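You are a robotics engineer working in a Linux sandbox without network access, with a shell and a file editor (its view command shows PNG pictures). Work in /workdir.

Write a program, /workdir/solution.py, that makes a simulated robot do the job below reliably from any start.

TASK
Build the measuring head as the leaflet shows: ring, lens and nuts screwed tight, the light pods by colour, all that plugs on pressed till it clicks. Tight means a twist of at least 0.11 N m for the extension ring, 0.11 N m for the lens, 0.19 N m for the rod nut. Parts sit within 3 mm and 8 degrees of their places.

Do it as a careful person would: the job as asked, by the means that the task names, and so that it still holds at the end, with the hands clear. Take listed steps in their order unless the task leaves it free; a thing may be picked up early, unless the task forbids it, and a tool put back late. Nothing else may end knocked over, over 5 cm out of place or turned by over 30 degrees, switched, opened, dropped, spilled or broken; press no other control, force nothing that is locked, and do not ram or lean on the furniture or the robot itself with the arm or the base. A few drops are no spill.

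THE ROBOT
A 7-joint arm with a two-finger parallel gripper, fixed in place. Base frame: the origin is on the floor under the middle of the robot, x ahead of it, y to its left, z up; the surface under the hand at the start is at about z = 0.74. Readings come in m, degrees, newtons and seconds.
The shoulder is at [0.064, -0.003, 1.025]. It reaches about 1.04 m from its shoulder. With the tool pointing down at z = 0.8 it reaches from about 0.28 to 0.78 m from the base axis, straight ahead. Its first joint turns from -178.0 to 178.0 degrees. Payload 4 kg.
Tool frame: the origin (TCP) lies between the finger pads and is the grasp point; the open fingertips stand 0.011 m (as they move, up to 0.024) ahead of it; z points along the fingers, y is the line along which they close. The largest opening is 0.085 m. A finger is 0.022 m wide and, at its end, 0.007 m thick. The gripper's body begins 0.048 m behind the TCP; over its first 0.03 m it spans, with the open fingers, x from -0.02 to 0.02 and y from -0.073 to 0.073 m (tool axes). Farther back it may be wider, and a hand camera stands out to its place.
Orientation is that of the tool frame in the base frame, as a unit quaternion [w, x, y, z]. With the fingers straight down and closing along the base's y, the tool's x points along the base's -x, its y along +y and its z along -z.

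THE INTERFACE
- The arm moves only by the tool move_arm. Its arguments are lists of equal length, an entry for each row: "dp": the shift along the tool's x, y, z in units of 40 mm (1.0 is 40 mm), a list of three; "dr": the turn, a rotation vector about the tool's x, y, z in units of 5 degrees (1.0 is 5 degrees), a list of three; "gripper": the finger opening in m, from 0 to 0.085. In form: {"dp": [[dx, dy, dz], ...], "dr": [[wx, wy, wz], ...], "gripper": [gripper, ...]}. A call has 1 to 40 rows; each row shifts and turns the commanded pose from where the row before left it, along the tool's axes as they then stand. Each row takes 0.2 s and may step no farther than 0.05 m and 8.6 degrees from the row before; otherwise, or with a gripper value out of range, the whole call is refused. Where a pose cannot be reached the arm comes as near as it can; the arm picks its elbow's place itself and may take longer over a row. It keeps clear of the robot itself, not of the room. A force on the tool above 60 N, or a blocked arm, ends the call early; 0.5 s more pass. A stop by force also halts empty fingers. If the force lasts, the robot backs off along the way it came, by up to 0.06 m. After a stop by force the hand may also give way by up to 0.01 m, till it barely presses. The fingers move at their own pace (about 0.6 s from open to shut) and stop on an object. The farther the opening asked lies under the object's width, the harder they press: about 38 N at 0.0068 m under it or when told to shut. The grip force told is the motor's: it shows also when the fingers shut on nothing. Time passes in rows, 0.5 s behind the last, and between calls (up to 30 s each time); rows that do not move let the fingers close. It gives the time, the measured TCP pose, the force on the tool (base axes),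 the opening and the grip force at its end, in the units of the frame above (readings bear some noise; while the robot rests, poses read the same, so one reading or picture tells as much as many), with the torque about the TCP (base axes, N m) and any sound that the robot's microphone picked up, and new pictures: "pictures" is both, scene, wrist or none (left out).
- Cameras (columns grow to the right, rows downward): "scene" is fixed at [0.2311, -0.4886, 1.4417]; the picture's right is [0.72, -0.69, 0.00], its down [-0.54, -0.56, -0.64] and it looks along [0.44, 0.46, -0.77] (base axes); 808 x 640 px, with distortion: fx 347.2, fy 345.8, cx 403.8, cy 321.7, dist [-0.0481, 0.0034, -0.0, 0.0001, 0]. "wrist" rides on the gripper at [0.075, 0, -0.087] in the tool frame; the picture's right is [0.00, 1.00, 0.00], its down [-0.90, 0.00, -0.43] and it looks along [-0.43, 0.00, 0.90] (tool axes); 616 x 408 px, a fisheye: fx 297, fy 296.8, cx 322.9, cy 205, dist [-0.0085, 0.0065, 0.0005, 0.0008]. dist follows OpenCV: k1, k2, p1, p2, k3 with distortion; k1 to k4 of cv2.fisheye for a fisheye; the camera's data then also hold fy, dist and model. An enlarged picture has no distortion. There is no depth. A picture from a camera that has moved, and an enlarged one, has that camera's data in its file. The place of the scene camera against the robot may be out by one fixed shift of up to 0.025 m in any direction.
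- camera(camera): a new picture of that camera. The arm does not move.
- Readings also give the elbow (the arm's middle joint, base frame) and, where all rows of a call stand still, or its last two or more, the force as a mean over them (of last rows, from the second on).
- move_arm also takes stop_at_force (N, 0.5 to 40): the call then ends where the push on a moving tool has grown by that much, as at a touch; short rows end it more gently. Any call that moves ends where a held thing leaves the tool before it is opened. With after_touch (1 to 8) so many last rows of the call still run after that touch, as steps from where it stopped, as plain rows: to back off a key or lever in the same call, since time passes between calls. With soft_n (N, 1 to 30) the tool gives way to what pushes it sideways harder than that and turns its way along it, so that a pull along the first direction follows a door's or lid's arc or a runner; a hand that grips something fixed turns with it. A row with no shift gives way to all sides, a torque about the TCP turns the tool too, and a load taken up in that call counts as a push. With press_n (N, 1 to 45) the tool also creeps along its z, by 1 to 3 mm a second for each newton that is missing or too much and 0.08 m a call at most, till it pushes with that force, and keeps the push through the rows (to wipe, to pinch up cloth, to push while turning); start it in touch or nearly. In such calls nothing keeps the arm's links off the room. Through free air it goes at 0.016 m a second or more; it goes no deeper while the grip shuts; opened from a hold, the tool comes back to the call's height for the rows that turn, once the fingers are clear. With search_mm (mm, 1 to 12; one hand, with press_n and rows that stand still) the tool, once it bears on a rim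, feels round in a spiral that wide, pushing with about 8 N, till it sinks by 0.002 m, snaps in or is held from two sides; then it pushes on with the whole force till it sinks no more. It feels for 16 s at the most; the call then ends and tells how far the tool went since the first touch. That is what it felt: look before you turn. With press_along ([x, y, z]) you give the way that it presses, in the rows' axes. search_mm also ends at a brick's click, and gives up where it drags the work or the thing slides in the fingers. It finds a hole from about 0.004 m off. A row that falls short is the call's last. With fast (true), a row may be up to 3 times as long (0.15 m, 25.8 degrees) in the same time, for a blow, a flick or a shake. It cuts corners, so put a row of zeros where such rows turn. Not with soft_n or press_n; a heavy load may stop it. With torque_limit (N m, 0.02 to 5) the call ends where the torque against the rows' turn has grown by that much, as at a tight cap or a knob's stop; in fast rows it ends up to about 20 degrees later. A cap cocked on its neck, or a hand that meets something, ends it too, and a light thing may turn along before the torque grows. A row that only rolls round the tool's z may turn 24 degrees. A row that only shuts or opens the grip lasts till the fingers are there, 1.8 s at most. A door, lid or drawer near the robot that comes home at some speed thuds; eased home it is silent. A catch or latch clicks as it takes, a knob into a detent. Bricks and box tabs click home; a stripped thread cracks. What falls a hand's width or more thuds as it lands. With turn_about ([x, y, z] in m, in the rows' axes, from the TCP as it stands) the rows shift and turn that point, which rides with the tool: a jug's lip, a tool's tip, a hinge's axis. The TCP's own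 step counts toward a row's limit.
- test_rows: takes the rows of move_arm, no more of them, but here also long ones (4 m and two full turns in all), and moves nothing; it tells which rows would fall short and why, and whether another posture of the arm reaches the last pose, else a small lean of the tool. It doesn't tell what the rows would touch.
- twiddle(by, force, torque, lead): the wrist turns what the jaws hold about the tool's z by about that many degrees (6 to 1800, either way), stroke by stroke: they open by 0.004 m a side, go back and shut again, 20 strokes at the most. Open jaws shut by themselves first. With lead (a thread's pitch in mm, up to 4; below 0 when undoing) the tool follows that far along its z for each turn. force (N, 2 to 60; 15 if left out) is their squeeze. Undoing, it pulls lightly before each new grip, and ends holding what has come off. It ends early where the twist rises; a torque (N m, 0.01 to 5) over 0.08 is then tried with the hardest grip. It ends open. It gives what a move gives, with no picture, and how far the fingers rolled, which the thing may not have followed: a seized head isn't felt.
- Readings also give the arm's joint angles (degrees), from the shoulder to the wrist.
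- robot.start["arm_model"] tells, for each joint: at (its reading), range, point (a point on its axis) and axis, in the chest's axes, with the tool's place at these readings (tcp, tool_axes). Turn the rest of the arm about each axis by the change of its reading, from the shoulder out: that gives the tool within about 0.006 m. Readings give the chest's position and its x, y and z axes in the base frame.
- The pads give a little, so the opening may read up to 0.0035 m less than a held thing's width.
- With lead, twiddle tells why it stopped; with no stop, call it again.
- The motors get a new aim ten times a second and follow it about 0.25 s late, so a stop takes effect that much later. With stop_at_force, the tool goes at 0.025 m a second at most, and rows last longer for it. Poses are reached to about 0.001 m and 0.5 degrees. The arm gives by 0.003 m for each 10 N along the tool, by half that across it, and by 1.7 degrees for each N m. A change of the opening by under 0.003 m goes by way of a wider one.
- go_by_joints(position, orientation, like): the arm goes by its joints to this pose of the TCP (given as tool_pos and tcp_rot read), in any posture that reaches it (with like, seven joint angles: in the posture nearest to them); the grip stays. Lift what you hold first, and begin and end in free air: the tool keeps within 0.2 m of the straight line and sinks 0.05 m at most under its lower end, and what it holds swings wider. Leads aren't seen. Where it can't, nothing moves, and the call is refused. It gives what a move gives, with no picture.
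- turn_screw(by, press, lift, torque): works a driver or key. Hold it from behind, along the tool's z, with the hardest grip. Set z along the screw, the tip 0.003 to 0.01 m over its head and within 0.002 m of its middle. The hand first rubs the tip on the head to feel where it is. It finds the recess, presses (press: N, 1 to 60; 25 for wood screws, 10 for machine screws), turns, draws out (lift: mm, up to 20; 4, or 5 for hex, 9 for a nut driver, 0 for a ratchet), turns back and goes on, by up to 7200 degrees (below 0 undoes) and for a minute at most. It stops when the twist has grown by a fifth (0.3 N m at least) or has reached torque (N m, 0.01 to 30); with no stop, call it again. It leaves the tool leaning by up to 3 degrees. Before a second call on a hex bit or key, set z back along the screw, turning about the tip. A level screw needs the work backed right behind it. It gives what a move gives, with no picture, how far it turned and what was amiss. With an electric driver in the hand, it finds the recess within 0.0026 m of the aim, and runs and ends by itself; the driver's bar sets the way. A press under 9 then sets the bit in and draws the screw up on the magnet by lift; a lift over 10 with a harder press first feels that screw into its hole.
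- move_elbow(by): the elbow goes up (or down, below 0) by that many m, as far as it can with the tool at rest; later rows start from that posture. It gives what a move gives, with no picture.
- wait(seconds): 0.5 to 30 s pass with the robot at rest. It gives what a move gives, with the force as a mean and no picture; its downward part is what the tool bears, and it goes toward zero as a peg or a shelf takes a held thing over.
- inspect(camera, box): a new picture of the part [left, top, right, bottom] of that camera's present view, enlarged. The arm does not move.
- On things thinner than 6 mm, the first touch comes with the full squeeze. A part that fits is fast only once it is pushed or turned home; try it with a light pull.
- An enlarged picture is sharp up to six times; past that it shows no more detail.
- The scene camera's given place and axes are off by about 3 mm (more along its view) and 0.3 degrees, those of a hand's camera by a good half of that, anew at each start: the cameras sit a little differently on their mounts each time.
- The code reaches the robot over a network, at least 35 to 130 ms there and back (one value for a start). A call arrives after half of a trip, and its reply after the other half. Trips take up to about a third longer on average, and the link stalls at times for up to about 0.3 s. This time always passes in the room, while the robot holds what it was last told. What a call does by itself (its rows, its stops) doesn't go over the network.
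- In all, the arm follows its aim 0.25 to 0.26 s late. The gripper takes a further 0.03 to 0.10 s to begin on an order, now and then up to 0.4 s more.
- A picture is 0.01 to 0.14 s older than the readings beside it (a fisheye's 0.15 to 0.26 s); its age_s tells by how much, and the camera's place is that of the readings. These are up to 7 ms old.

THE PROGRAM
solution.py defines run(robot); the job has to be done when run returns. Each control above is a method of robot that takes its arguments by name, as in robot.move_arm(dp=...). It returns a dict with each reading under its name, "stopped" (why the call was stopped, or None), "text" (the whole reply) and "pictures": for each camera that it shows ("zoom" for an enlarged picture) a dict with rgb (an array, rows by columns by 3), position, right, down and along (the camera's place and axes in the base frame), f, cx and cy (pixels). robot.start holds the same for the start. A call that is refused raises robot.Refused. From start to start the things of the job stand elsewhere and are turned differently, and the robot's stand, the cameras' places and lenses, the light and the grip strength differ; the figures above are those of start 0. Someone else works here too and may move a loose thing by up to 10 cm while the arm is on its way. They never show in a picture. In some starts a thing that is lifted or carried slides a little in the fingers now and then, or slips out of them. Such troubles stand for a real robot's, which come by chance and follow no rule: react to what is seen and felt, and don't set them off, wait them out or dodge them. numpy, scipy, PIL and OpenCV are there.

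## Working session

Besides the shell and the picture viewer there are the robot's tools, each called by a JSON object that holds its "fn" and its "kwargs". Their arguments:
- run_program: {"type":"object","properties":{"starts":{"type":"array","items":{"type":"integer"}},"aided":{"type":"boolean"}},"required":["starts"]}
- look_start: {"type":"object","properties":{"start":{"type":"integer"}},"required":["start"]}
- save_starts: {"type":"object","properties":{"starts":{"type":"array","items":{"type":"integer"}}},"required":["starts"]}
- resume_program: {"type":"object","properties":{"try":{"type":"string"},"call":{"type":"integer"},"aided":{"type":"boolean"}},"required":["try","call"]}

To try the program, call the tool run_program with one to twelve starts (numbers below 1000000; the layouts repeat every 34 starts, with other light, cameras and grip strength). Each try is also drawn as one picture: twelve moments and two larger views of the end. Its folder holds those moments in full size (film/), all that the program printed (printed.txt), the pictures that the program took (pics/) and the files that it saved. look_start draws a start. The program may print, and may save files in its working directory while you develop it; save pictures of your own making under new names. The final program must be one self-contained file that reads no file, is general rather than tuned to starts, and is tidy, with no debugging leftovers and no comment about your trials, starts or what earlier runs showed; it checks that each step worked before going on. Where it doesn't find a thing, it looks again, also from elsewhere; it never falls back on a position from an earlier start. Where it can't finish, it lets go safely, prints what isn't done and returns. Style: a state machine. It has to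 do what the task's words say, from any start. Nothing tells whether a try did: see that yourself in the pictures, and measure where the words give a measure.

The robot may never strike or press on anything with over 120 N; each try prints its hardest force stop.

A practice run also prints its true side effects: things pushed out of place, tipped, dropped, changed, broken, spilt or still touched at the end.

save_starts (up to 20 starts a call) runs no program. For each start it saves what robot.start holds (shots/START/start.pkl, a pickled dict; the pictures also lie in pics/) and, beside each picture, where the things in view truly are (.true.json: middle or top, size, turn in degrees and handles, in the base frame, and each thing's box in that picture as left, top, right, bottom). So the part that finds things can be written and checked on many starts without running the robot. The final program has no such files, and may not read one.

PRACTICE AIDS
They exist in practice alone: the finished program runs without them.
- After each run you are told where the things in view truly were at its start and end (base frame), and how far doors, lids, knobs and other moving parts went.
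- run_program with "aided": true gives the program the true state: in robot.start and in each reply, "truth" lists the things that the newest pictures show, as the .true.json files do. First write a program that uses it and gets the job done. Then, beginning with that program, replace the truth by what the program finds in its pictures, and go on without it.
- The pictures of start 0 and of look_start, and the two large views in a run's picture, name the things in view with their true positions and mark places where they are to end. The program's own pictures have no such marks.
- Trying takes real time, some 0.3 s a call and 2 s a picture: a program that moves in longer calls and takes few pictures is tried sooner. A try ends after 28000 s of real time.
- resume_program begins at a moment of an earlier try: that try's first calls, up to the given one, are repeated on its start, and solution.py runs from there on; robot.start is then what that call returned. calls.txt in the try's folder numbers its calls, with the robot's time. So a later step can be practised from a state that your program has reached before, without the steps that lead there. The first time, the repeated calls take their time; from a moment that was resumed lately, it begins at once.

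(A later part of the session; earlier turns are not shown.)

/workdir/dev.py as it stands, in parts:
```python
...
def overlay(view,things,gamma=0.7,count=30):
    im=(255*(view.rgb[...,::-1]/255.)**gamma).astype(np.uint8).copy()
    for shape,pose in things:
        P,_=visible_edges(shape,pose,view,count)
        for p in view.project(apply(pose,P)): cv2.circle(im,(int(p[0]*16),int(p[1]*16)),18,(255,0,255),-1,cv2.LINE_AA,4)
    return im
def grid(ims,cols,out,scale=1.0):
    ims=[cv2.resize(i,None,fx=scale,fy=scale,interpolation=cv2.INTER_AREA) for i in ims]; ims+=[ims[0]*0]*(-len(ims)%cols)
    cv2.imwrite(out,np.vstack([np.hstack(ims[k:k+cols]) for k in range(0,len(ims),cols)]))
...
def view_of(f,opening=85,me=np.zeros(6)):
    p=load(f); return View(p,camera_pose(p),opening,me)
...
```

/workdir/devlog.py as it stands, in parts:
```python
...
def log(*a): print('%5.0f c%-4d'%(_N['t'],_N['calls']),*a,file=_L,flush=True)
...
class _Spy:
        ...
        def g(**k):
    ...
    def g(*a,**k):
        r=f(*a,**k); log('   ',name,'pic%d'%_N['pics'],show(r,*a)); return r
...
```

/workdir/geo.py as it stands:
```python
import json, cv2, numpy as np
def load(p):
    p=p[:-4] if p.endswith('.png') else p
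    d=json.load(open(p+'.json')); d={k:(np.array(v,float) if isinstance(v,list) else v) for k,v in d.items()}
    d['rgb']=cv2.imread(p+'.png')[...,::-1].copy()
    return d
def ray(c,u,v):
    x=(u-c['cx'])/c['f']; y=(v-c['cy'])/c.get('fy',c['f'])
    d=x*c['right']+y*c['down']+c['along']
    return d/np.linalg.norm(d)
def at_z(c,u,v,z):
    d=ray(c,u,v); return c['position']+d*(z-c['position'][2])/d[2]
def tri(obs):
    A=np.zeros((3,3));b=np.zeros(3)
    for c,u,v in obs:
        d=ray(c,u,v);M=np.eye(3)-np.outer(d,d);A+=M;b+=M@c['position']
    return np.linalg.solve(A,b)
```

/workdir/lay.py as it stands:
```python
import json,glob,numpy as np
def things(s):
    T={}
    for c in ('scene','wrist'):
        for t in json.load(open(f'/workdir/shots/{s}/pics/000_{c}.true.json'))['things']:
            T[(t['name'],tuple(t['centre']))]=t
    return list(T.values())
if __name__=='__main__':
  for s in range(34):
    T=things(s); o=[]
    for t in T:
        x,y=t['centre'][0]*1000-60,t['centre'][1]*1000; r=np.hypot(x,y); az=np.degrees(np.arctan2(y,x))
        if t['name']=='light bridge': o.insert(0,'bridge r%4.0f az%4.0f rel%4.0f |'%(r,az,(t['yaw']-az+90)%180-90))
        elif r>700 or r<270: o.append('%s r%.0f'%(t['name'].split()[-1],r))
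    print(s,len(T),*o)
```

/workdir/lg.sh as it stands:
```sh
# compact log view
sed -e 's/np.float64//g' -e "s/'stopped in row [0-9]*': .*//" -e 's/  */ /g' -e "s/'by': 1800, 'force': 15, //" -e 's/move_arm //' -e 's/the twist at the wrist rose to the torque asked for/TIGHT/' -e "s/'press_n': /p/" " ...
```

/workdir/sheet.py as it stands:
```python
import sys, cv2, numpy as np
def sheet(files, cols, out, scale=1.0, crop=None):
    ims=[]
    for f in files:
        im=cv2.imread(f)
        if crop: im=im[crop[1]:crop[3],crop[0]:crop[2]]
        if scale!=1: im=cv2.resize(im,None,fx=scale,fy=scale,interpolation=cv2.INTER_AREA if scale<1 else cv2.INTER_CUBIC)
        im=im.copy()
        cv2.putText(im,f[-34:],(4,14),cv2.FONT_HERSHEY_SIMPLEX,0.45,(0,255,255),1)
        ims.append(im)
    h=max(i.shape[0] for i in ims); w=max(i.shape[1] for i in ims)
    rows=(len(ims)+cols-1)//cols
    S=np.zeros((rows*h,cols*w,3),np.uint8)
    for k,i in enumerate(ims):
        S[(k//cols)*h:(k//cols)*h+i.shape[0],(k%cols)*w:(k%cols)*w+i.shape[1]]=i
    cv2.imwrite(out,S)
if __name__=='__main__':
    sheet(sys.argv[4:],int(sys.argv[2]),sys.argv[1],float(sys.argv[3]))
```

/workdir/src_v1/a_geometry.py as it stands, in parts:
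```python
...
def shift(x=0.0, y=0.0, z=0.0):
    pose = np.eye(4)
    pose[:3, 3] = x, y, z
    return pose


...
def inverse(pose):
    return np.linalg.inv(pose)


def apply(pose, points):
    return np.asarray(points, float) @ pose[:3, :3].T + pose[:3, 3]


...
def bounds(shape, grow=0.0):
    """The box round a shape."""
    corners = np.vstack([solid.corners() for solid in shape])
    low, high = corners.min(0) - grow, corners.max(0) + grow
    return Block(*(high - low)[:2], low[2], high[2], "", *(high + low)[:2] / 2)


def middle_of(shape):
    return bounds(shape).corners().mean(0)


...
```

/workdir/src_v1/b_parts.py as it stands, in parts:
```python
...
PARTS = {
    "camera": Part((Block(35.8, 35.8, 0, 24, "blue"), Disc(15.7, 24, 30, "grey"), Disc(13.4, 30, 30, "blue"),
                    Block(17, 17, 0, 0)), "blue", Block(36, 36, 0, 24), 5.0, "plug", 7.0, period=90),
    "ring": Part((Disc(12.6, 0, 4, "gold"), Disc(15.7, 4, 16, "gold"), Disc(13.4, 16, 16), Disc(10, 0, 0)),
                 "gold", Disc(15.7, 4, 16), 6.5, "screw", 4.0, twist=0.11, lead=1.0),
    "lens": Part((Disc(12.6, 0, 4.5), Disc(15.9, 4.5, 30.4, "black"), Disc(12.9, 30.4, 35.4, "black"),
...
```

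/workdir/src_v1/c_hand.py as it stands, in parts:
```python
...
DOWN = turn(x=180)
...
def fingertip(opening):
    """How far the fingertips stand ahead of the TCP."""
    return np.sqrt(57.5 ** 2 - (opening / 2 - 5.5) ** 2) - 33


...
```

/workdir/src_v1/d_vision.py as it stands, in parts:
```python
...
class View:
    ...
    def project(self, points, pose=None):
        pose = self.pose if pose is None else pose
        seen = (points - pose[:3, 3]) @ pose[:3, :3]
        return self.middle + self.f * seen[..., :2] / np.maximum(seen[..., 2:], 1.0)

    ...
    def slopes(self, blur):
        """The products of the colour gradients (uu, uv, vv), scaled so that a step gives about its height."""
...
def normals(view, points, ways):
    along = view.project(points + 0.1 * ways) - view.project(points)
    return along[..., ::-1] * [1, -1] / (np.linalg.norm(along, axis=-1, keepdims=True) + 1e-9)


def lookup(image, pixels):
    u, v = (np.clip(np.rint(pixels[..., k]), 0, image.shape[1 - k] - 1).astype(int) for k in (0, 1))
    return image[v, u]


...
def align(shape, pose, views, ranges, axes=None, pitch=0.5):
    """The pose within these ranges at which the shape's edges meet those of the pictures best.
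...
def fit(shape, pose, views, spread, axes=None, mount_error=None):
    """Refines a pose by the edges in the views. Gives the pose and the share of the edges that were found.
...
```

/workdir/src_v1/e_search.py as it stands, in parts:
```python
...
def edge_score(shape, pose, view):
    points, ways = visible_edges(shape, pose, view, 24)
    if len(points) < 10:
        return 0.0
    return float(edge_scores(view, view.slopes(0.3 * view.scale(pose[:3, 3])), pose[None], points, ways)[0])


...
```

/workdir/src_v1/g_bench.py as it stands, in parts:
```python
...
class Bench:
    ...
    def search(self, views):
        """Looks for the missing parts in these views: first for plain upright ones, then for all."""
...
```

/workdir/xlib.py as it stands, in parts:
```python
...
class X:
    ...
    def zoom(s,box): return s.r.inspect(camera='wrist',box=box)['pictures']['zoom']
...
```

```bash
cd /workdir; sh lg.sh runs/020_start89/log.txt 170 | grep -v -E "twiddle|measure_resting" | head -120
```

```text
 0 c0 SURVEY e0
 16 c19 find_plate pic12 0.65
 16 c19 find_leaflet pic12 0.45
 16 c19 TAKE_STOCK e0
 46 c28 calibrate pic18 (array([592.66, 312.75, 740. ]), (-44.95), 0.85, array([ 1.17, -1.35, -1.13, -0.28, -0.11, -0.16]))
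 46 c28 find_rack pic18 0.59
 46 c28 pic18 new [('bridge', [183.0, 159.0, 0.0], 0, 0.66), ('camera', [-405.0, -141.0, 0.0], 0, 0.7), ('lens', [-301.0, -187.0, 0.0], 0, 0.64), ('filter', [-122.0, 99.0
 74 c30 GRASP camera mount r521 az74 z769 roll-8 tilt0 e1
 87 c38 measure_held pic21 middle [-0.41 0.06 15.17] change [0.08 0.06 0.27] turn [-0.21 -0.38 0.24] share 0.86 TRUE-EST [-0.6 0.1 0.7] tilt 0 yaw -45.0
 87 c39 INSERT camera roll15 tilt0 j[45, 54, 33, 63, -28, 70, 31] e1
 94 c43 {p9.984000000000002} off [-0.2 0. -0.3] F [-1.41, -0.37, 4.17] w 36.1 41.5 {'heard': 'snap'}
 98 c47 measure_seated pic23 off [-0.04 0. -0.31] share 0.79 TRUE-EST [-0.7 0.2 0. ] tilt 0 yaw -45.0
 101 c49 GRASP ring mount r515 az49 z770 roll-3 tilt0 e1
 114 c59 measure_held pic26 middle [-0.09 0.07 21.77] change [ 0.14 0.07 -0.33] turn [ 0. 0.39 -0. ] share 0.89 TRUE-EST [-0.3 -0.1 -0.1] tilt 0 yaw 15.0
 114 c60 INSERT ring roll-0 tilt0 j[46, 54, 36, 63, -30, 72, 18] e1
 121 c64 {p5.0} off [0.4 0.3 2.9] F [-0.48, -0.38, 3.35] w 30.8 42.0 
 213 c68 measure_seated pic28 off [ 0.19 0.08 -0.35] share 0.74 TRUE-EST [-0.7 0.2 0. ] tilt 0 yaw 16.0
 219 c70 GRASP lens mount r437 az65 z775 roll-5 tilt0 e1
 230 c77 measure_held pic31 middle [ 0.66 0.01 16.8 ] change [0.08 0.01 0.1 ] turn [-0.14 -0.07 0. ] share 0.73 TRUE-EST [-0.1 0.1 0.2] tilt 0 yaw 69.0
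 230 c78 INSERT lens roll-0 tilt0 j[27, 51, -7, 62, 6, 67, -4] e1
 236 c82 {p5.0} off [0.2 0. 2.7] F [-1.11, -0.8, 3.08] w 31.7 42.0 
 328 c86 measure_seated pic33 off [ 0.34 0.11 -0.04] share 0.83 TRUE-EST [-0.7 0.2 0.5] tilt 0 yaw 70.0
 334 c88 GRASP filter mount r699 az42 z766 roll3 tilt0 e1
 345 c96 measure_held pic36 middle [ 0.12 0.06 19.45] change [-0.05 0.06 -0.45] turn [0.05 0.26 0. ] share 0.91 TRUE-EST [-0.7 0.1 0. ] tilt 1 yaw -156.0
 345 c97 INSERT filter roll-0 tilt0 j[30, 50, -2, 60, 1, 70, -1] e1
 352 c103 {p10.0} off [0.3 0.4 0.6] F [-1.41, -0.77, 5.27] w 31.6 41.6 {'heard': 'snap'}
 356 c107 measure_seated pic38 off [-0.31 -0.08 0.6 ] share 0.88 TRUE-EST [-0.7 0.2 0.5] tilt 0 yaw -156.0
 360 c109 GRASP driver mount r563 az59 z765 roll50 tilt0 e1
 373 c117 measure_held pic41 middle [-0.54 -0.01 15.32] change [ 0.38 -0.01 -0.38] turn [-0.08 0.18 0.16] share 0.63 TRUE-EST [-0.7 0.5 -0.7] tilt 0 yaw 135.0
 373 c118 INSERT driver roll16 tilt0 j[27, 45, -5, 72, 4, 62, 13] e1
 381 c122 {p10.0} off [-0.2 -0.1 0.6] F [-1.77, -0.97, 5.5] w 43.9 41.2 {'heard': 'snap'}
 385 c126 measure_seated pic43 off [-0.09 0.19 0.79] share 0.71 TRUE-EST [-0.2 -0.2 0. ] tilt 0 yaw 135.0
 392 c128 GRASP laser lay r674 az19 z769 roll-71 tilt10 e1
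 406 c139 measure_held pic46 middle [-7.29 0.01 24.42] change [-0.27 0.01 0.52] turn [0.03 0.44 0.2 ] share 0.66 TRUE-EST [0.1 0.7 0.4] tilt 90 yaw -152.0
 406 c140 SET_DOWN laser roll-89 tilt10 j[30, 35, 16, 100, -25, 51, -62] e1
 412 c142 {p4.0} off [-0.1 0.2 -0.5] F [-0.47, -0.12, 2.17] w 13.3 41.9 
 419 c148 GRASP laser stand r458 az27 z768 roll-89 tilt45 e2
 436 c158 measure_held pic51 middle [ 8.65 0.03 21.47] change [ 0.23 0.03 -0.1 ] turn [ 0.05 -0.03 0.06] share 0.79 TRUE-EST [ 0.8 -0.1 -1.5] tilt 0 yaw 19.0
 436 c159 SET_DOWN laser roll70 tilt45 j[-1, 58, -47, 93, -11, 42, 99] e2
 442 c161 {p4.0} off [-0.6 -1.3 0.8] F [0.05, -0.57, 2.78] w 13.5 41.8 
 451 c167 GRASP laser mount r540 az52 z782 roll-7 tilt0 e3
 462 c175 measure_held pic56 middle [-1.45 -0.03 21.17] change [-0.52 -0.03 -0.03] turn [0.27 0.18 0. ] share 0.69 TRUE-EST [-0.3 0.3 0.5] tilt 1 yaw 4.0
 462 c176 INSERT laser roll-4 tilt0 j[38, 44, 7, 76, -6, 61, 0] e3
 472 c184 {p10.0} off [0.3 0.4 6.8] F [-1.59, -1.39, 7.05] w 13.7 41.5 
 474 c185 {p17.5} off [-0.2 0. -0.2] F [-4.15, -3.97, 12.56] w 13.7 41.4 {'heard': 'snap'}
 478 c189 measure_seated pic58 off [-0.01 0.1 -0.07] share 0.78 TRUE-EST [-0.4 0.1 0. ] tilt 0 yaw 3.0
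 482 c191 GRASP laser stand r747 az50 z785 roll-5 tilt10 e1
 494 c199 measure_held pic61 middle [-2.04 -0.01 24.23] change [-0.11 -0.01 0.11] turn [0.33 0.07 0.06] share 0.73 TRUE-EST [ 0.4 -0.3 0.1] tilt 1 yaw -140.0
 494 c200 SET_DOWN laser roll10 tilt10 j[47, 29, -3, 107, -1, 34, 11] e1
 500 c202 {p4.0} off [-0.3 2.2 -0.1] F [-0.37, -0.36, 2.73] w 14.1 42.2 
 506 c208 GRASP laser mount r481 az51 z782 roll-5 tilt0 e2
 517 c215 measure_held pic66 middle [-0.11 0.06 20.44] change [-0.55 0.06 0.04] turn [-0.1 0.58 0. ] share 0.70 TRUE-EST [-0.7 0.3 -0.3] tilt 0 yaw -140.0
 517 c216 INSERT laser roll21 tilt0 j[26, 47, 3, 69, -2, 64, 22] e2
 525 c221 {p10.0} off [-0.2 -0.2 0.2] F [-1.17, -0.54, 3.72] w 13.9 42.1 {'heard': 'snap'}
 529 c225 measure_seated pic68 off [-0.03 0.12 0.19] share 0.76 TRUE-EST [ 0. -0.5 0. ] tilt 0 yaw -140.0
 533 c227 GRASP tube mount r669 az56 z823 roll4 tilt0 e1
 544 c235 measure_held pic71 middle [-0.47 0.09 37.94] change [-0.08 0.09 0.03] turn [-0.21 0.03 -0. ] share 0.85 TRUE-EST [-0.4 -0.5 0.1] tilt 0 yaw -61.0
 544 c236 INSERT tube roll7 tilt0 j[39, 46, 2, 57, -2, 77, 8] e1
 557 c245 {p4.0} off [-0.1 -0.4 -0.1] F [-0.4, 2.28, 2.41] w 15.7 41.5 
 561 c249 measure_seated pic73 off [-0.18 0.21 -1.3 ] share 0.69 TRUE-EST [ 0.7 -0.3 0. ] tilt 0 yaw -61.0
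 564 c251 GRASP tube mount r680 az60 z823 roll0 tilt0 e1
 576 c259 measure_held pic76 middle [-0.02 -0.01 40.01] change [-0.09 -0.01 -0.09] turn [ 0.01 0.42 -0. ] share 0.92 TRUE-EST [-0.9 -0.3 0. ] tilt 0 yaw -91.0
 576 c260 INSERT tube roll-9 tilt1 j[25, 53, 5, 41, -4, 86, -7] e1
 587 c266 {p4.0} off [-0. -0.4 -0. ] F [-0.69, 0.27, 2.62] w 15.7 42.0 
 591 c270 measure_seated pic78 off [-0.07 0.45 0.26] share 0.64 TRUE-EST [-0.3 -0.5 0. ] tilt 0 yaw -91.0
 597 c272 DRAG bridge drag r823 az21 z768 roll-45 tilt37 e1
 614 c279 GRASP bridge mount r729 az29 z764 roll-67 tilt15 e2
 625 c287 measure_held pic83 middle [ 2.87 0.05 18.12] change [2.38 0.05 0.9 ] turn [ 0.1 -0.01 0.01] share 0.90 TRUE-EST [-0.6 0.5 0.5] tilt 1 yaw -45.0
 625 c288 INSERT bridge roll-75 tilt15 j[50, 50, 27, 65, -6, 66, -75] e2
 632 c293 {p4.0} off [-0.2 0.4 -0.3] F [0.99, -0.35, 1.32] w 58.0 41.4 
 636 c297 measure_seated pic85 off [-0.2 -0.38 -0.69] share 0.77 TRUE-EST [-0.7 0.2 0. ] tilt 5 yaw -45.0
 639 c299 GRASP nut mount r520 az17 z768 roll-2 tilt0 e1
 653 c308 measure_held pic88 middle [-0.24 -0.16 20.08] change [-0.61 -0.16 -0.67] turn [-0.07 0.01 -0. ] share 0.74 TRUE-EST [ 1. -0.1 1.1] tilt 2 yaw 81.0
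 653 c309 INSERT nut roll7 tilt0 j[36, 48, -5, 62, 4, 70, 5] e1
 664 c318 {p5.0} off [-0.5 -0.3 7. ] F [-0.97, -0.9, 3.51] w 25.7 41.5 
 846 c323 measure_seated pic90 off [-0.1 -0.05 0.32] share 0.86 TRUE-EST [-0.3 -0.3 -0.2] tilt 0 yaw 56.0
 850 c325 GRASP nut stand r761 az13 z770 roll2 tilt15 e1
 862 c333 measure_held pic93 middle [-5.57 0.02 20.99] change [-0.02 0.02 -0.04] turn [-0.05 -0.35 -0.02] share 0.84 TRUE-EST [-0.6 0. 0.1] tilt 0 yaw 31.0
 866 c336 measure_held pic95 middle [-5.47 0.04 20.85] change [ 0.1 0.02 -0.15] turn [-0.04 -0.51 -0.01] share 0.83 TRUE-EST [-0.3 -0.1 -0.4] tilt 0 yaw -28.0
 866 c337 SET_DOWN nut roll-35 tilt15 j[35, 31, 19, 110, 0, 28, -40] e2
 872 c339 {p4.0} off [0.2 0.9 0.1] F [-0.64, -0.54, 3.34] w 25.4 41.6 
 879 c345 GRASP nut mount r480 az16 z768 roll-1 tilt0 e3
 891 c353 measure_held pic100 middle [-0. 0.12 21.13] change [-0.17 0.12 -0.12] turn [ 0.08 -0.1 0. ] share 0.82 TRUE-EST [0.2 0.7 1. ] tilt 1 yaw -14.0
 891 c354 INSERT nut roll7 tilt0 j[23, 55, -3, 48, 3, 77, 5] e3
 896 c357 {p5.0} off [-0.1 -0.4 7.1] F [-0.92, -0.75, 3.65] w 25.0 42.3 
 1078 c362 measure_seated pic102 off [ 0.04 0.03 -0.07] share 0.89 TRUE-EST [-0.3 -0.5 -0.2] tilt 0 yaw -39.0
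 1078 c362 READ_RINGS e0
 1082 c364 pod_steps pic103 [('white pod', array([-33., 17.])), ('blue pod', array([33., 17.])), ('green pod', array([ 33., -17.])), ('red pod', array([-33., -17.]))]
 1087 c366 GRASP white pod mount r607 az0 z767 roll-0 tilt0 e1
 1100 c374 measure_held pic106 middle [-0.53 0.04 19.61] change [ 0.17 0.04 -0.44] turn [-0.02 -0.2 -0. ] share 0.76 TRUE-EST [-0.8 -0.3 -0.2] tilt 0 yaw 58.0
 1100 c375 INSERT white pod roll-19 tilt0 j[33, 50, -1, 57, 1, 72, -19] e1
 1108 c382 {p10.0} off [ 0.2 -0.2 0.1] F [-1.22, -1.17, 4.87] w 18.1 41.9 {'heard': 'snap'}
 1112 c386 measure_seated pic108 off [-0.09 0.24 0.38] share 0.79 TRUE-EST [ 0.3 -0.7 0.4] tilt 0 yaw 57.0
 1116 c388 GRASP blue pod mount r588 az-4 z767 roll4 tilt0 e1
 1127 c395 measure_held pic111 middle [-0.46 0.04 19.35] change [ 0.1 0.04 -0.4 ] turn [ 0.01 -0.38 -0. ] share 0.69 TRUE-EST [ 0.2 0. -0.6] tilt 0 yaw -18.0
 1127 c396 INSERT blue pod roll2 tilt0 j[26, 53, -5, 51, 4, 76, 0] e1
 1133 c400 {p10.0} off [ 0.2 0.1 -0.1] F [-0.34, -0.84, 4.46] w 17.7 41.8 {'heard': 'snap'}
 1136 c404 measure_seated pic113 off [-0. 0.52 -0.2 ] share 0.79 TRUE-EST [-0.3 0.1 0.4] tilt 0 yaw -18.0
 1143 c407 GRASP green pod stand r717 az20 z769 roll-65 tilt10 e1
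 1155 c414 measure_held pic116 middle [-5.92 0.05 19.71] change [-0.36 0.05 -0.98] turn [ 0.06 -0.37 0. ] share 0.65 TRUE-EST [-0.4 -0.4 0.6] tilt 1 yaw 13.0
 1155 c415 SET_DOWN green pod roll-1 tilt10 j[16, 32, -8, 106, 7, 33, -8] e1
 1161 c417 {p4.0} off [-0.2 -0.5 -0.1] F [-0.55, -0.16, 2.3] w 17.5 41.9 
 1167 c423 GRASP green pod mount r480 az21 z767 roll-6 tilt0 e2
 1179 c432 measure_held pic121 middle [ 0.21 0.1 19.04] change [ 0.4 0.1 -0.41] turn [ 0.04 -0.01 -0. ] share 0.72 TRUE-EST [0.2 0.5 0.5] tilt 0 yaw 28.0
 1179 c433 INSERT green pod roll3 tilt0 j[23, 48, -9, 62, 7, 70, -2] e2
 1189 c441 {p9.96} off [ 0.1 -0.3 -0.2] F [-1.21, -1.42, 4.84] w 17.9 41.1 {'heard': 'snap'}
 1193 c445 measure_seated pic123 off [-0.04 0.21 -0.09] share 0.86 TRUE-EST [-0.3 0.1 0.4] tilt 0 yaw 28.0
 1196 c447 GRASP red pod mount r582 az12 z767 roll3 tilt0 e1
 1208 c456 measure_held pic126 middle [ 0.17 0.06 19.95] change [-0.17 0.06 -0.7 ] turn [-0.04 -0.27 0. ] share 0.79 TRUE-EST [-0.3 -0. -0.3] tilt 1 yaw -74.0
 1208 c457 INSERT red pod roll-3 tilt0 j[29, 47, -8, 66, 7, 68, -8] e1
 1211 c459 {p10.0} off [ 0.3 -0.1 0.3] F [-1.02, -1.55, 4.39] w 17.8 41.7 {'heard': 'snap'}
 1215 c463 measure_seated pic128 off [-0.08 0.14 0.19] share 0.88 TRUE-EST [ 0.4 -0.7 0.4] tilt 0 yaw -74.0
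 1215 c463 FINISH e0
 1217 c464 END real 2361 s cpu 79 pics 128
```

```bash
cd /workdir; ls runs/020_start70/film; python sheet.py v/a.png 3 0.7 runs/020_start70/pics/18[0-9]_zoom.png runs/020_start70/pics/19[0-9]_zoom.png; ls runs/020_start70/pics | grep png | tail -6; cat runs/020_start70/printed.txt | tail -3
```

```text
00_0s.png
01_18s.png
02_54s.png
03_88s.png
04_107s.png
05_129s.png
06_143s.png
07_168s.png
08_268s.png
09_364s.png
10_411s.png
11_458s.png
167_zoom.png
180_zoom.png
182_zoom.png
185_zoom.png
192_zoom.png
193_zoom.png
Not done: driver, laser, laser, tube, tube, bridge, nut, nut, white pod, blue pod, green pod, red pod
```

```bash
cd /workdir; cat sheet.py; python sheet.py v/a.png 3 0.7 runs/020_start70/pics/185_zoom.png runs/020_start70/pics/192_zoom.png runs/020_start70/pics/193_zoom.png; ls -la v
```

```text
import sys, cv2, numpy as np
def sheet(files, cols, out, scale=1.0, crop=None):
    ims=[]
    for f in files:
        im=cv2.imread(f)
        if crop: im=im[crop[1]:crop[3],crop[0]:crop[2]]
        if scale!=1: im=cv2.resize(im,None,fx=scale,fy=scale,interpolation=cv2.INTER_AREA if scale<1 else cv2.INTER_CUBIC)
        im=im.copy()
        cv2.putText(im,f[-34:],(4,14),cv2.FONT_HERSHEY_SIMPLEX,0.45,(0,255,255),1)
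        ims.append(im)
    h=max(i.shape[0] for i in ims); w=max(i.shape[1] for i in ims)
    rows=(len(ims)+cols-1)//cols
    S=np.zeros((rows*h,cols*w,3),np.uint8)
    for k,i in enumerate(ims):
        S[(k//cols)*h:(k//cols)*h+i.shape[0],(k%cols)*w:(k%cols)*w+i.shape[1]]=i
    cv2.imwrite(out,S)
if __name__=='__main__':
    sheet(sys.argv[4:],int(sys.argv[2]),sys.argv[1],float(sys.argv[3]))
total 1360
drwxr-xr-x  2 agent agent   4096 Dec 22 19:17 .
drwxr-xr-x 10 agent agent   4096 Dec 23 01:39 ..
-rw-r--r--  1 agent agent 585545 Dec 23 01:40 a.png
-rw-r--r--  1 agent agent 798567 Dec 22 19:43 b.png
```

View /workdir/v/a.png

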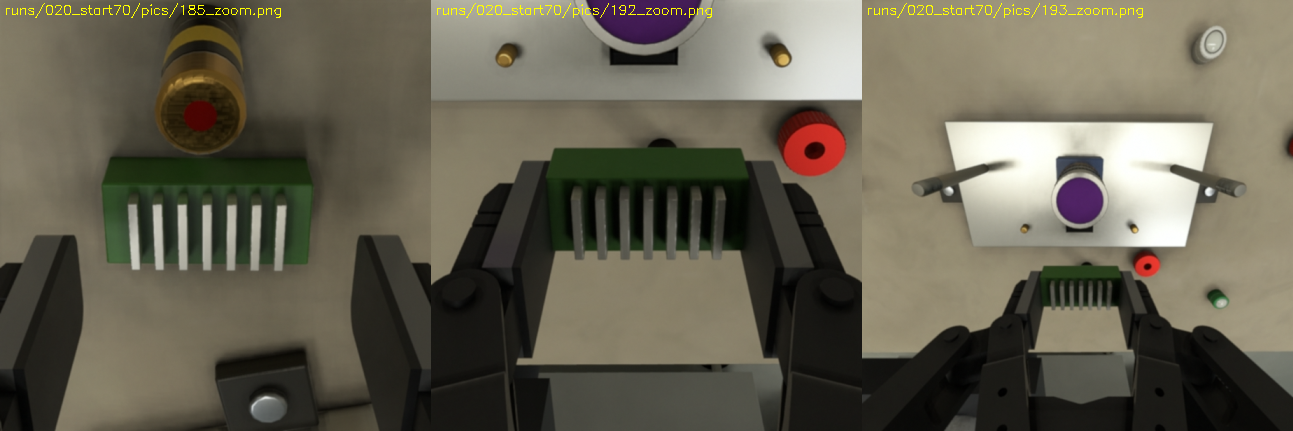

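View /workdir/runs/020_start89/film.png

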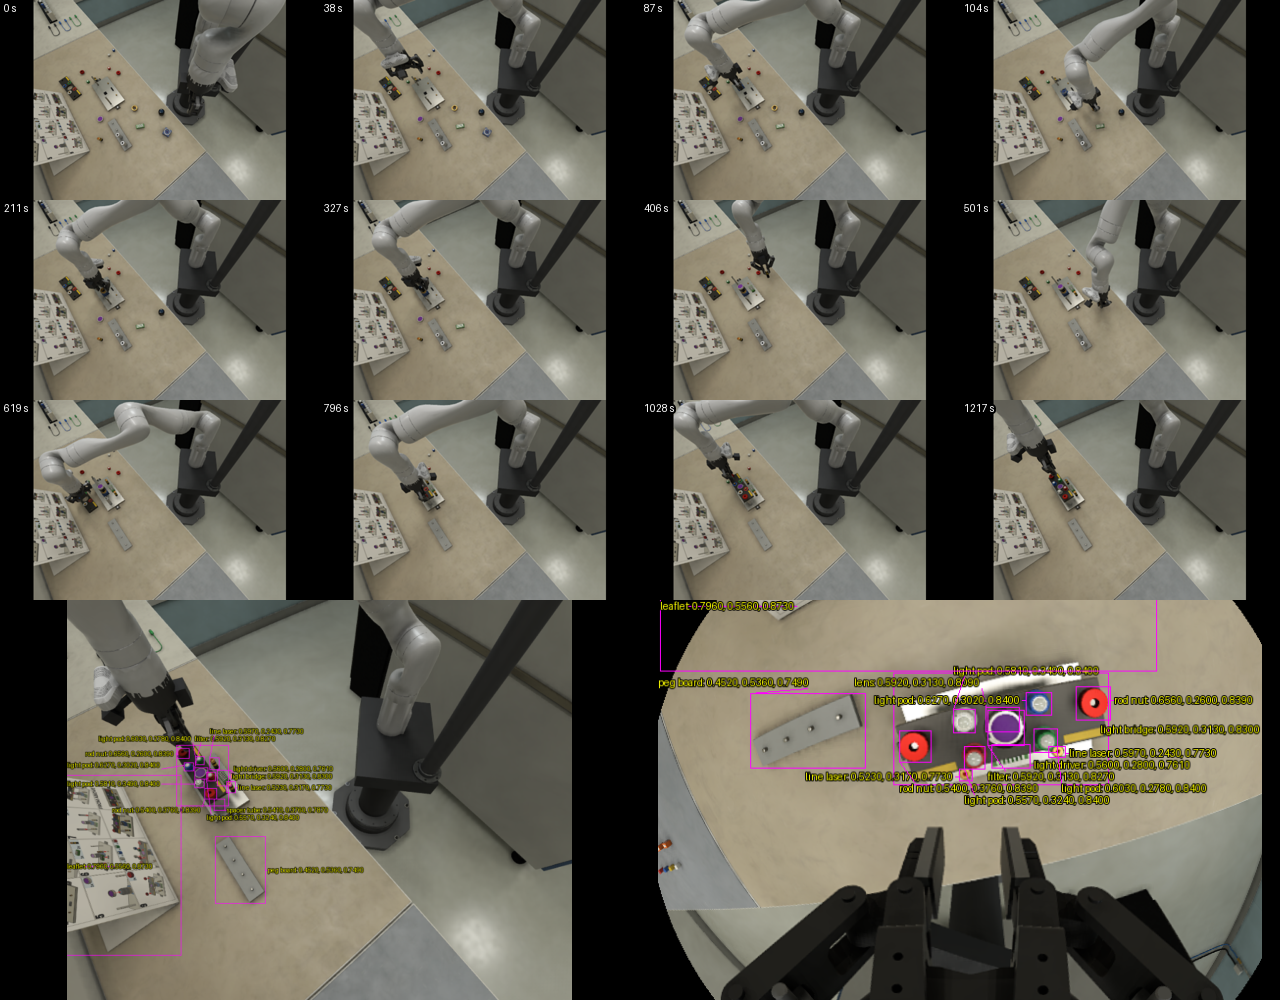

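```bash
cd /workdir; cat > p8.py <<'E'
from dev import *
fs=sorted(glob.glob('runs/020_start93/pics/*zoom.png'),key=lambda f:int(f.split('/')[-1].split('_')[0]))
me=np.array([-0.2,-0.25,0.45,0.09,-0.05,-0.02]); shape=PARTS['white pod'].shape; ims=[]
for n in (101,108,113):
    v=view_of(fs[n-1],17.7,me); held=shift(-0.5,0,20.1+7.65)@DOWN
    pads=v.tool@shift(z=fingertip(17.7)-8); sp=[0.7,0.3,0.7,0.4,1,0.4]
    a,sa=fit(shape,v.tool@held,[v],sp,pads)
    b=align(shape,v.tool@held,[v],[6,0,10,0,20,0],pads,1.0); b,sb=fit(shape,align(shape,b,[v],[1,0,1,0,3,0],pads,0.4),[v],sp,pads)
    print(n,sa,sb,edge_score(shape,a,v),edge_score(shape,b,v),apply(inverse(v.tool)@a,middle_of(shape)),apply(inverse(v.tool)@b,middle_of(shape)))
    ims+=[overlay(v,[(shape,a)])[130:480,130:480],overlay(v,[(shape,b)])[130:480,130:480]]
grid(ims,4,'v/a.png')
E
OMP_NUM_THREADS=1 python p8.py
```

```text
101 0.5294117647058824 0.6030534351145038 0.3933157379543896 0.2943335758968389 [-0.83  0.37 19.65] [ 4.27  0.13 12.91]
108 0.6544117647058824 0.5857142857142857 0.40439960876927616 0.3797415145065219 [-0.61  0.37 20.06] [ 2.62  0.25 15.49]
113 0.6060606060606061 0.5757575757575758 0.42570929934083745 0.4647652151915101 [-1.08  0.19 19.62] [ 3.53  0.22 13.59]
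```

View /workdir/v/a.png

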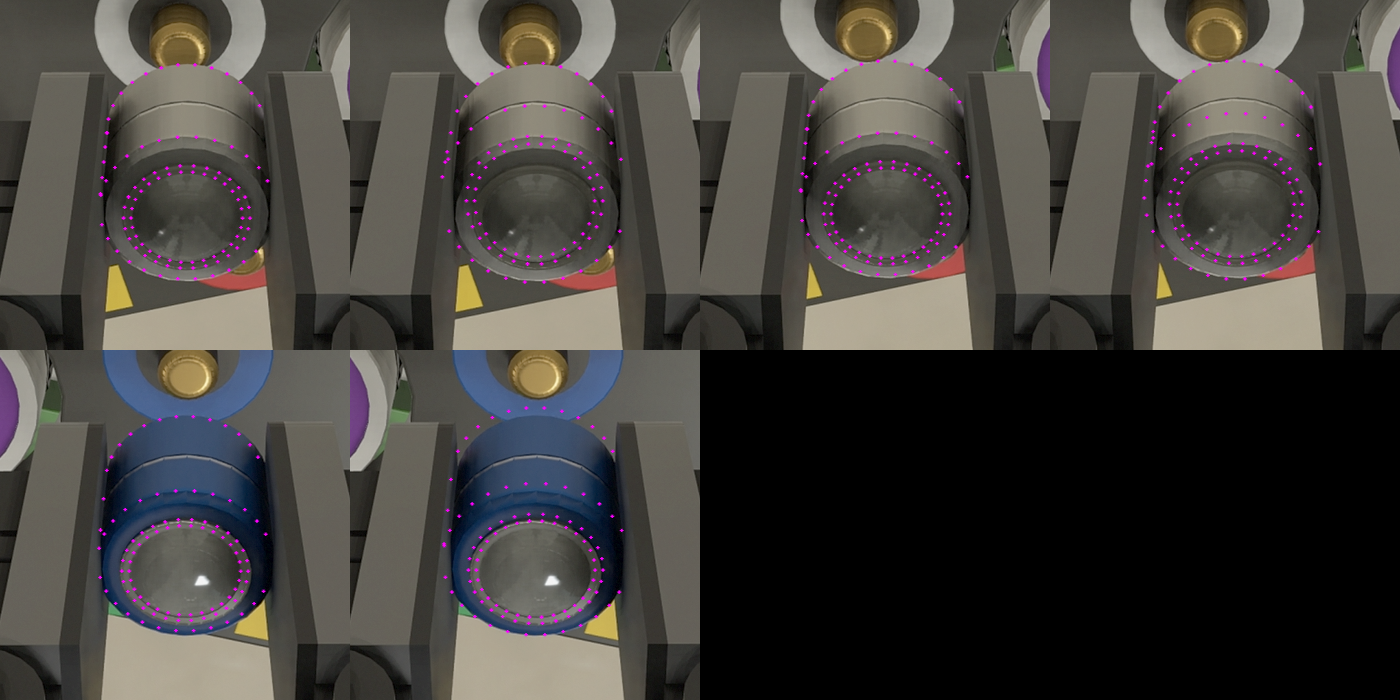

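```bash
cd /workdir; cat > p9.py <<'E'
from dev import *
import re,collections
def arr(s): return np.array([float(x) for x in s.replace(',',' ').split()])
D=collections.defaultdict(list)
for run in ('020_start68','020_start89','020_start93','020_start70'):
    fs=sorted(glob.glob(f'runs/{run}/pics/*zoom.png'),key=lambda f:int(f.split('/')[-1].split('_')[0])); L=open(f'runs/{run}/log.txt').read().split('\n')
    for l in L:
        if 'calibrate' in l: me=arr(re.findall(r'array\(\[(.*?)\]',l)[-1])
        m=re.search(r'GRASP (.*?) (mount|stand|lay) .*tilt(\d+)',l)
        if m: kind,tilt=m.group(1),int(m.group(3))
        m=re.search(r'measure_held pic(\d+) middle \[(.*?)\] change \[(.*?)\]',l)
        if m and tilt==0 and not PARTS[kind].period:
            mid,ch=arr(m.group(2)),arr(m.group(3)); P=PARTS[kind]
            if np.abs(ch).max()>1.5 and 'pod' not in kind: continue
            v=view_of(fs[int(m.group(1))-1],2*P.body.r,me); held=shift(*(mid-ch))@DOWN@shift(*-middle_of(P.shape))
            pose,sh=fit(P.shape,v.tool@held,[v],[0.7,0.7,0,0,0,0],v.tool)
            D['pod' if 'pod' in kind else kind].append((v,pose,P.shape))
ims=[]; tiles=[]
for kind,items in D.items():
    shape=items[0][2]; R=bounds(shape).length/2+1; H=bounds(shape).z1+3
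    rs=np.arange(1,R,0.05); zs=np.arange(-1,H,0.1); acc=np.zeros((len(zs),len(rs)))
    for v,pose,_ in items:
        eye=apply(inverse(pose),v.eye); a0=np.arctan2(eye[1],eye[0]); sl=v.slopes(1.0)
        for i,z in enumerate(zs):
            top=z>bounds(shape).z1-4.5
            a=a0+(np.linspace(-np.pi,np.pi,40,endpoint=False) if top else np.linspace(-1.3,1.3,24))
            pts=np.stack([rs[:,None]*np.cos(a),rs[:,None]*np.sin(a),z+0*rs[:,None]*a],-1); ways=np.broadcast_to(np.stack([-np.sin(a),np.cos(a),0*a],-1),pts.shape)
            w=apply(pose,pts); n=normals(v,w,ways@pose[:3,:3].T); g=lookup(sl,v.project(w))
            sq=g[...,0]*n[...,0]**2+2*g[...,1]*n.prod(-1)+g[...,2]*n[...,1]**2; st=np.sqrt(np.maximum(sq,0)); acc[i]+=((sq/(g[...,0]+g[...,2]+1e-3))**4*st/(st+0.5)).mean(1)/len(items)
    pk=np.argwhere((acc==cv2.dilate(acc,np.ones((9,11))))&(acc>0.33))
    print(kind,len(items),sorted([(round(zs[i],1),round(rs[j],2),round(acc[i,j],2)) for i,j in pk],key=lambda t:-t[2])[:12].__repr__().replace('np.float64',''))
    v,pose,_=items[-1]; tiles.append(overlay(v,[(shape,pose)],count=20)[70:546,70:546])
grid(tiles,4,'v/a.png',0.85)
E
OMP_NUM_THREADS=1 timeout 550 python p9.py
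```

```text
ring 4 [((10.1), (10.05), (0.83)), ((16.1), (15.65), (0.82)), ((4.1), (15.9), (0.76)), ((5.0), (16.25), (0.76)), ((2.5), (15.1), (0.67)), ((15.3), (12.85), (0.67)), ((16.0), (13.5), (0.64)), ((13.4), (11.9), (0.59)), ((12.6), (11.55), (0.58)), ((0.2), (14.05), (0.54)), ((18.1), (14.1), (0.53)), ((11.6), (13.1), (0.52))]
lens 3 [((37.0), (10.5), (0.81)), ((16.9), (15.95), (0.77)), ((17.8), (16.3), (0.77)), ((15.2), (14.9), (0.75)), ((16.6), (15.15), (0.75)), ((17.5), (15.6), (0.74)), ((18.0), (15.85), (0.74)), ((30.8), (13.0), (0.73)), ((18.7), (16.05), (0.72)), ((19.3), (16.25), (0.72)), ((12.8), (13.7), (0.71)), ((13.1), (14.0), (0.71))]
filter 4 [((11.0), (13.2), (0.91)), ((-0.0), (15.9), (0.9)), ((11.1), (15.65), (0.76)), ((9.0), (14.65), (0.58)), ((6.5), (10.65), (0.53)), ((12.9), (14.15), (0.52)), ((5.2), (9.9), (0.51)), ((3.9), (9.1), (0.46)), ((2.0), (7.85), (0.43)), ((2.5), (8.2), (0.42)), ((6.5), (13.2), (0.41)), ((3.6), (11.6), (0.4))]
laser 6 [((-0.6), (6.95), (0.92)), ((41.6), (2.5), (0.85)), ((9.0), (6.4), (0.84)), ((25.2), (6.95), (0.78)), ((15.9), (6.85), (0.74)), ((30.6), (6.65), (0.72)), ((41.6), (6.05), (0.7)), ((27.7), (4.75), (0.62)), ((28.4), (5.25), (0.61)), ((26.9), (4.2), (0.6)), ((26.1), (3.7), (0.58)), ((40.5), (6.9), (0.54))]
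tube 6 [((0.6), (8.05), (0.79)), ((1.1), (8.15), (0.79)), ((-0.5), (7.75), (0.78)), ((70.0), (7.6), (0.73)), ((69.3), (4.3), (0.65)), ((70.1), (4.95), (0.6)), ((65.5), (1.45), (0.55)), ((67.3), (5.85), (0.48)), ((71.9), (6.1), (0.45)), ((65.0), (4.25), (0.44)), ((63.9), (3.45), (0.43)), ((62.1), (2.0), (0.42))]
nut 7 [((14.5), (12.7), (0.76)), ((14.5), (4.4), (0.7)), ((4.2), (13.4), (0.65)), ((0.9), (11.8), (0.52)), ((-0.9), (10.8), (0.46)), ((9.8), (10.75), (0.41)), ((10.0), (10.2), (0.39)), ((7.7), (10.05), (0.36)), ((8.6), (9.35), (0.36)), ((6.9), (9.0), (0.34)), ((7.1), (8.45), (0.34)), ((6.2), (8.5), (0.33))]
pod 18 [((15.5), (6.5), (0.7)), ((0.1), (8.95), (0.68)), ((15.2), (8.3), (0.64)), ((14.0), (8.85), (0.56)), ((14.6), (6.0), (0.56)), ((16.5), (7.15), (0.56)), ((8.0), (8.95), (0.55)), ((15.5), (5.5), (0.54)), ((5.7), (7.8), (0.5)), ((13.9), (7.5), (0.47)), ((13.3), (7.15), (0.46)), ((3.8), (6.75), (0.45))]
```

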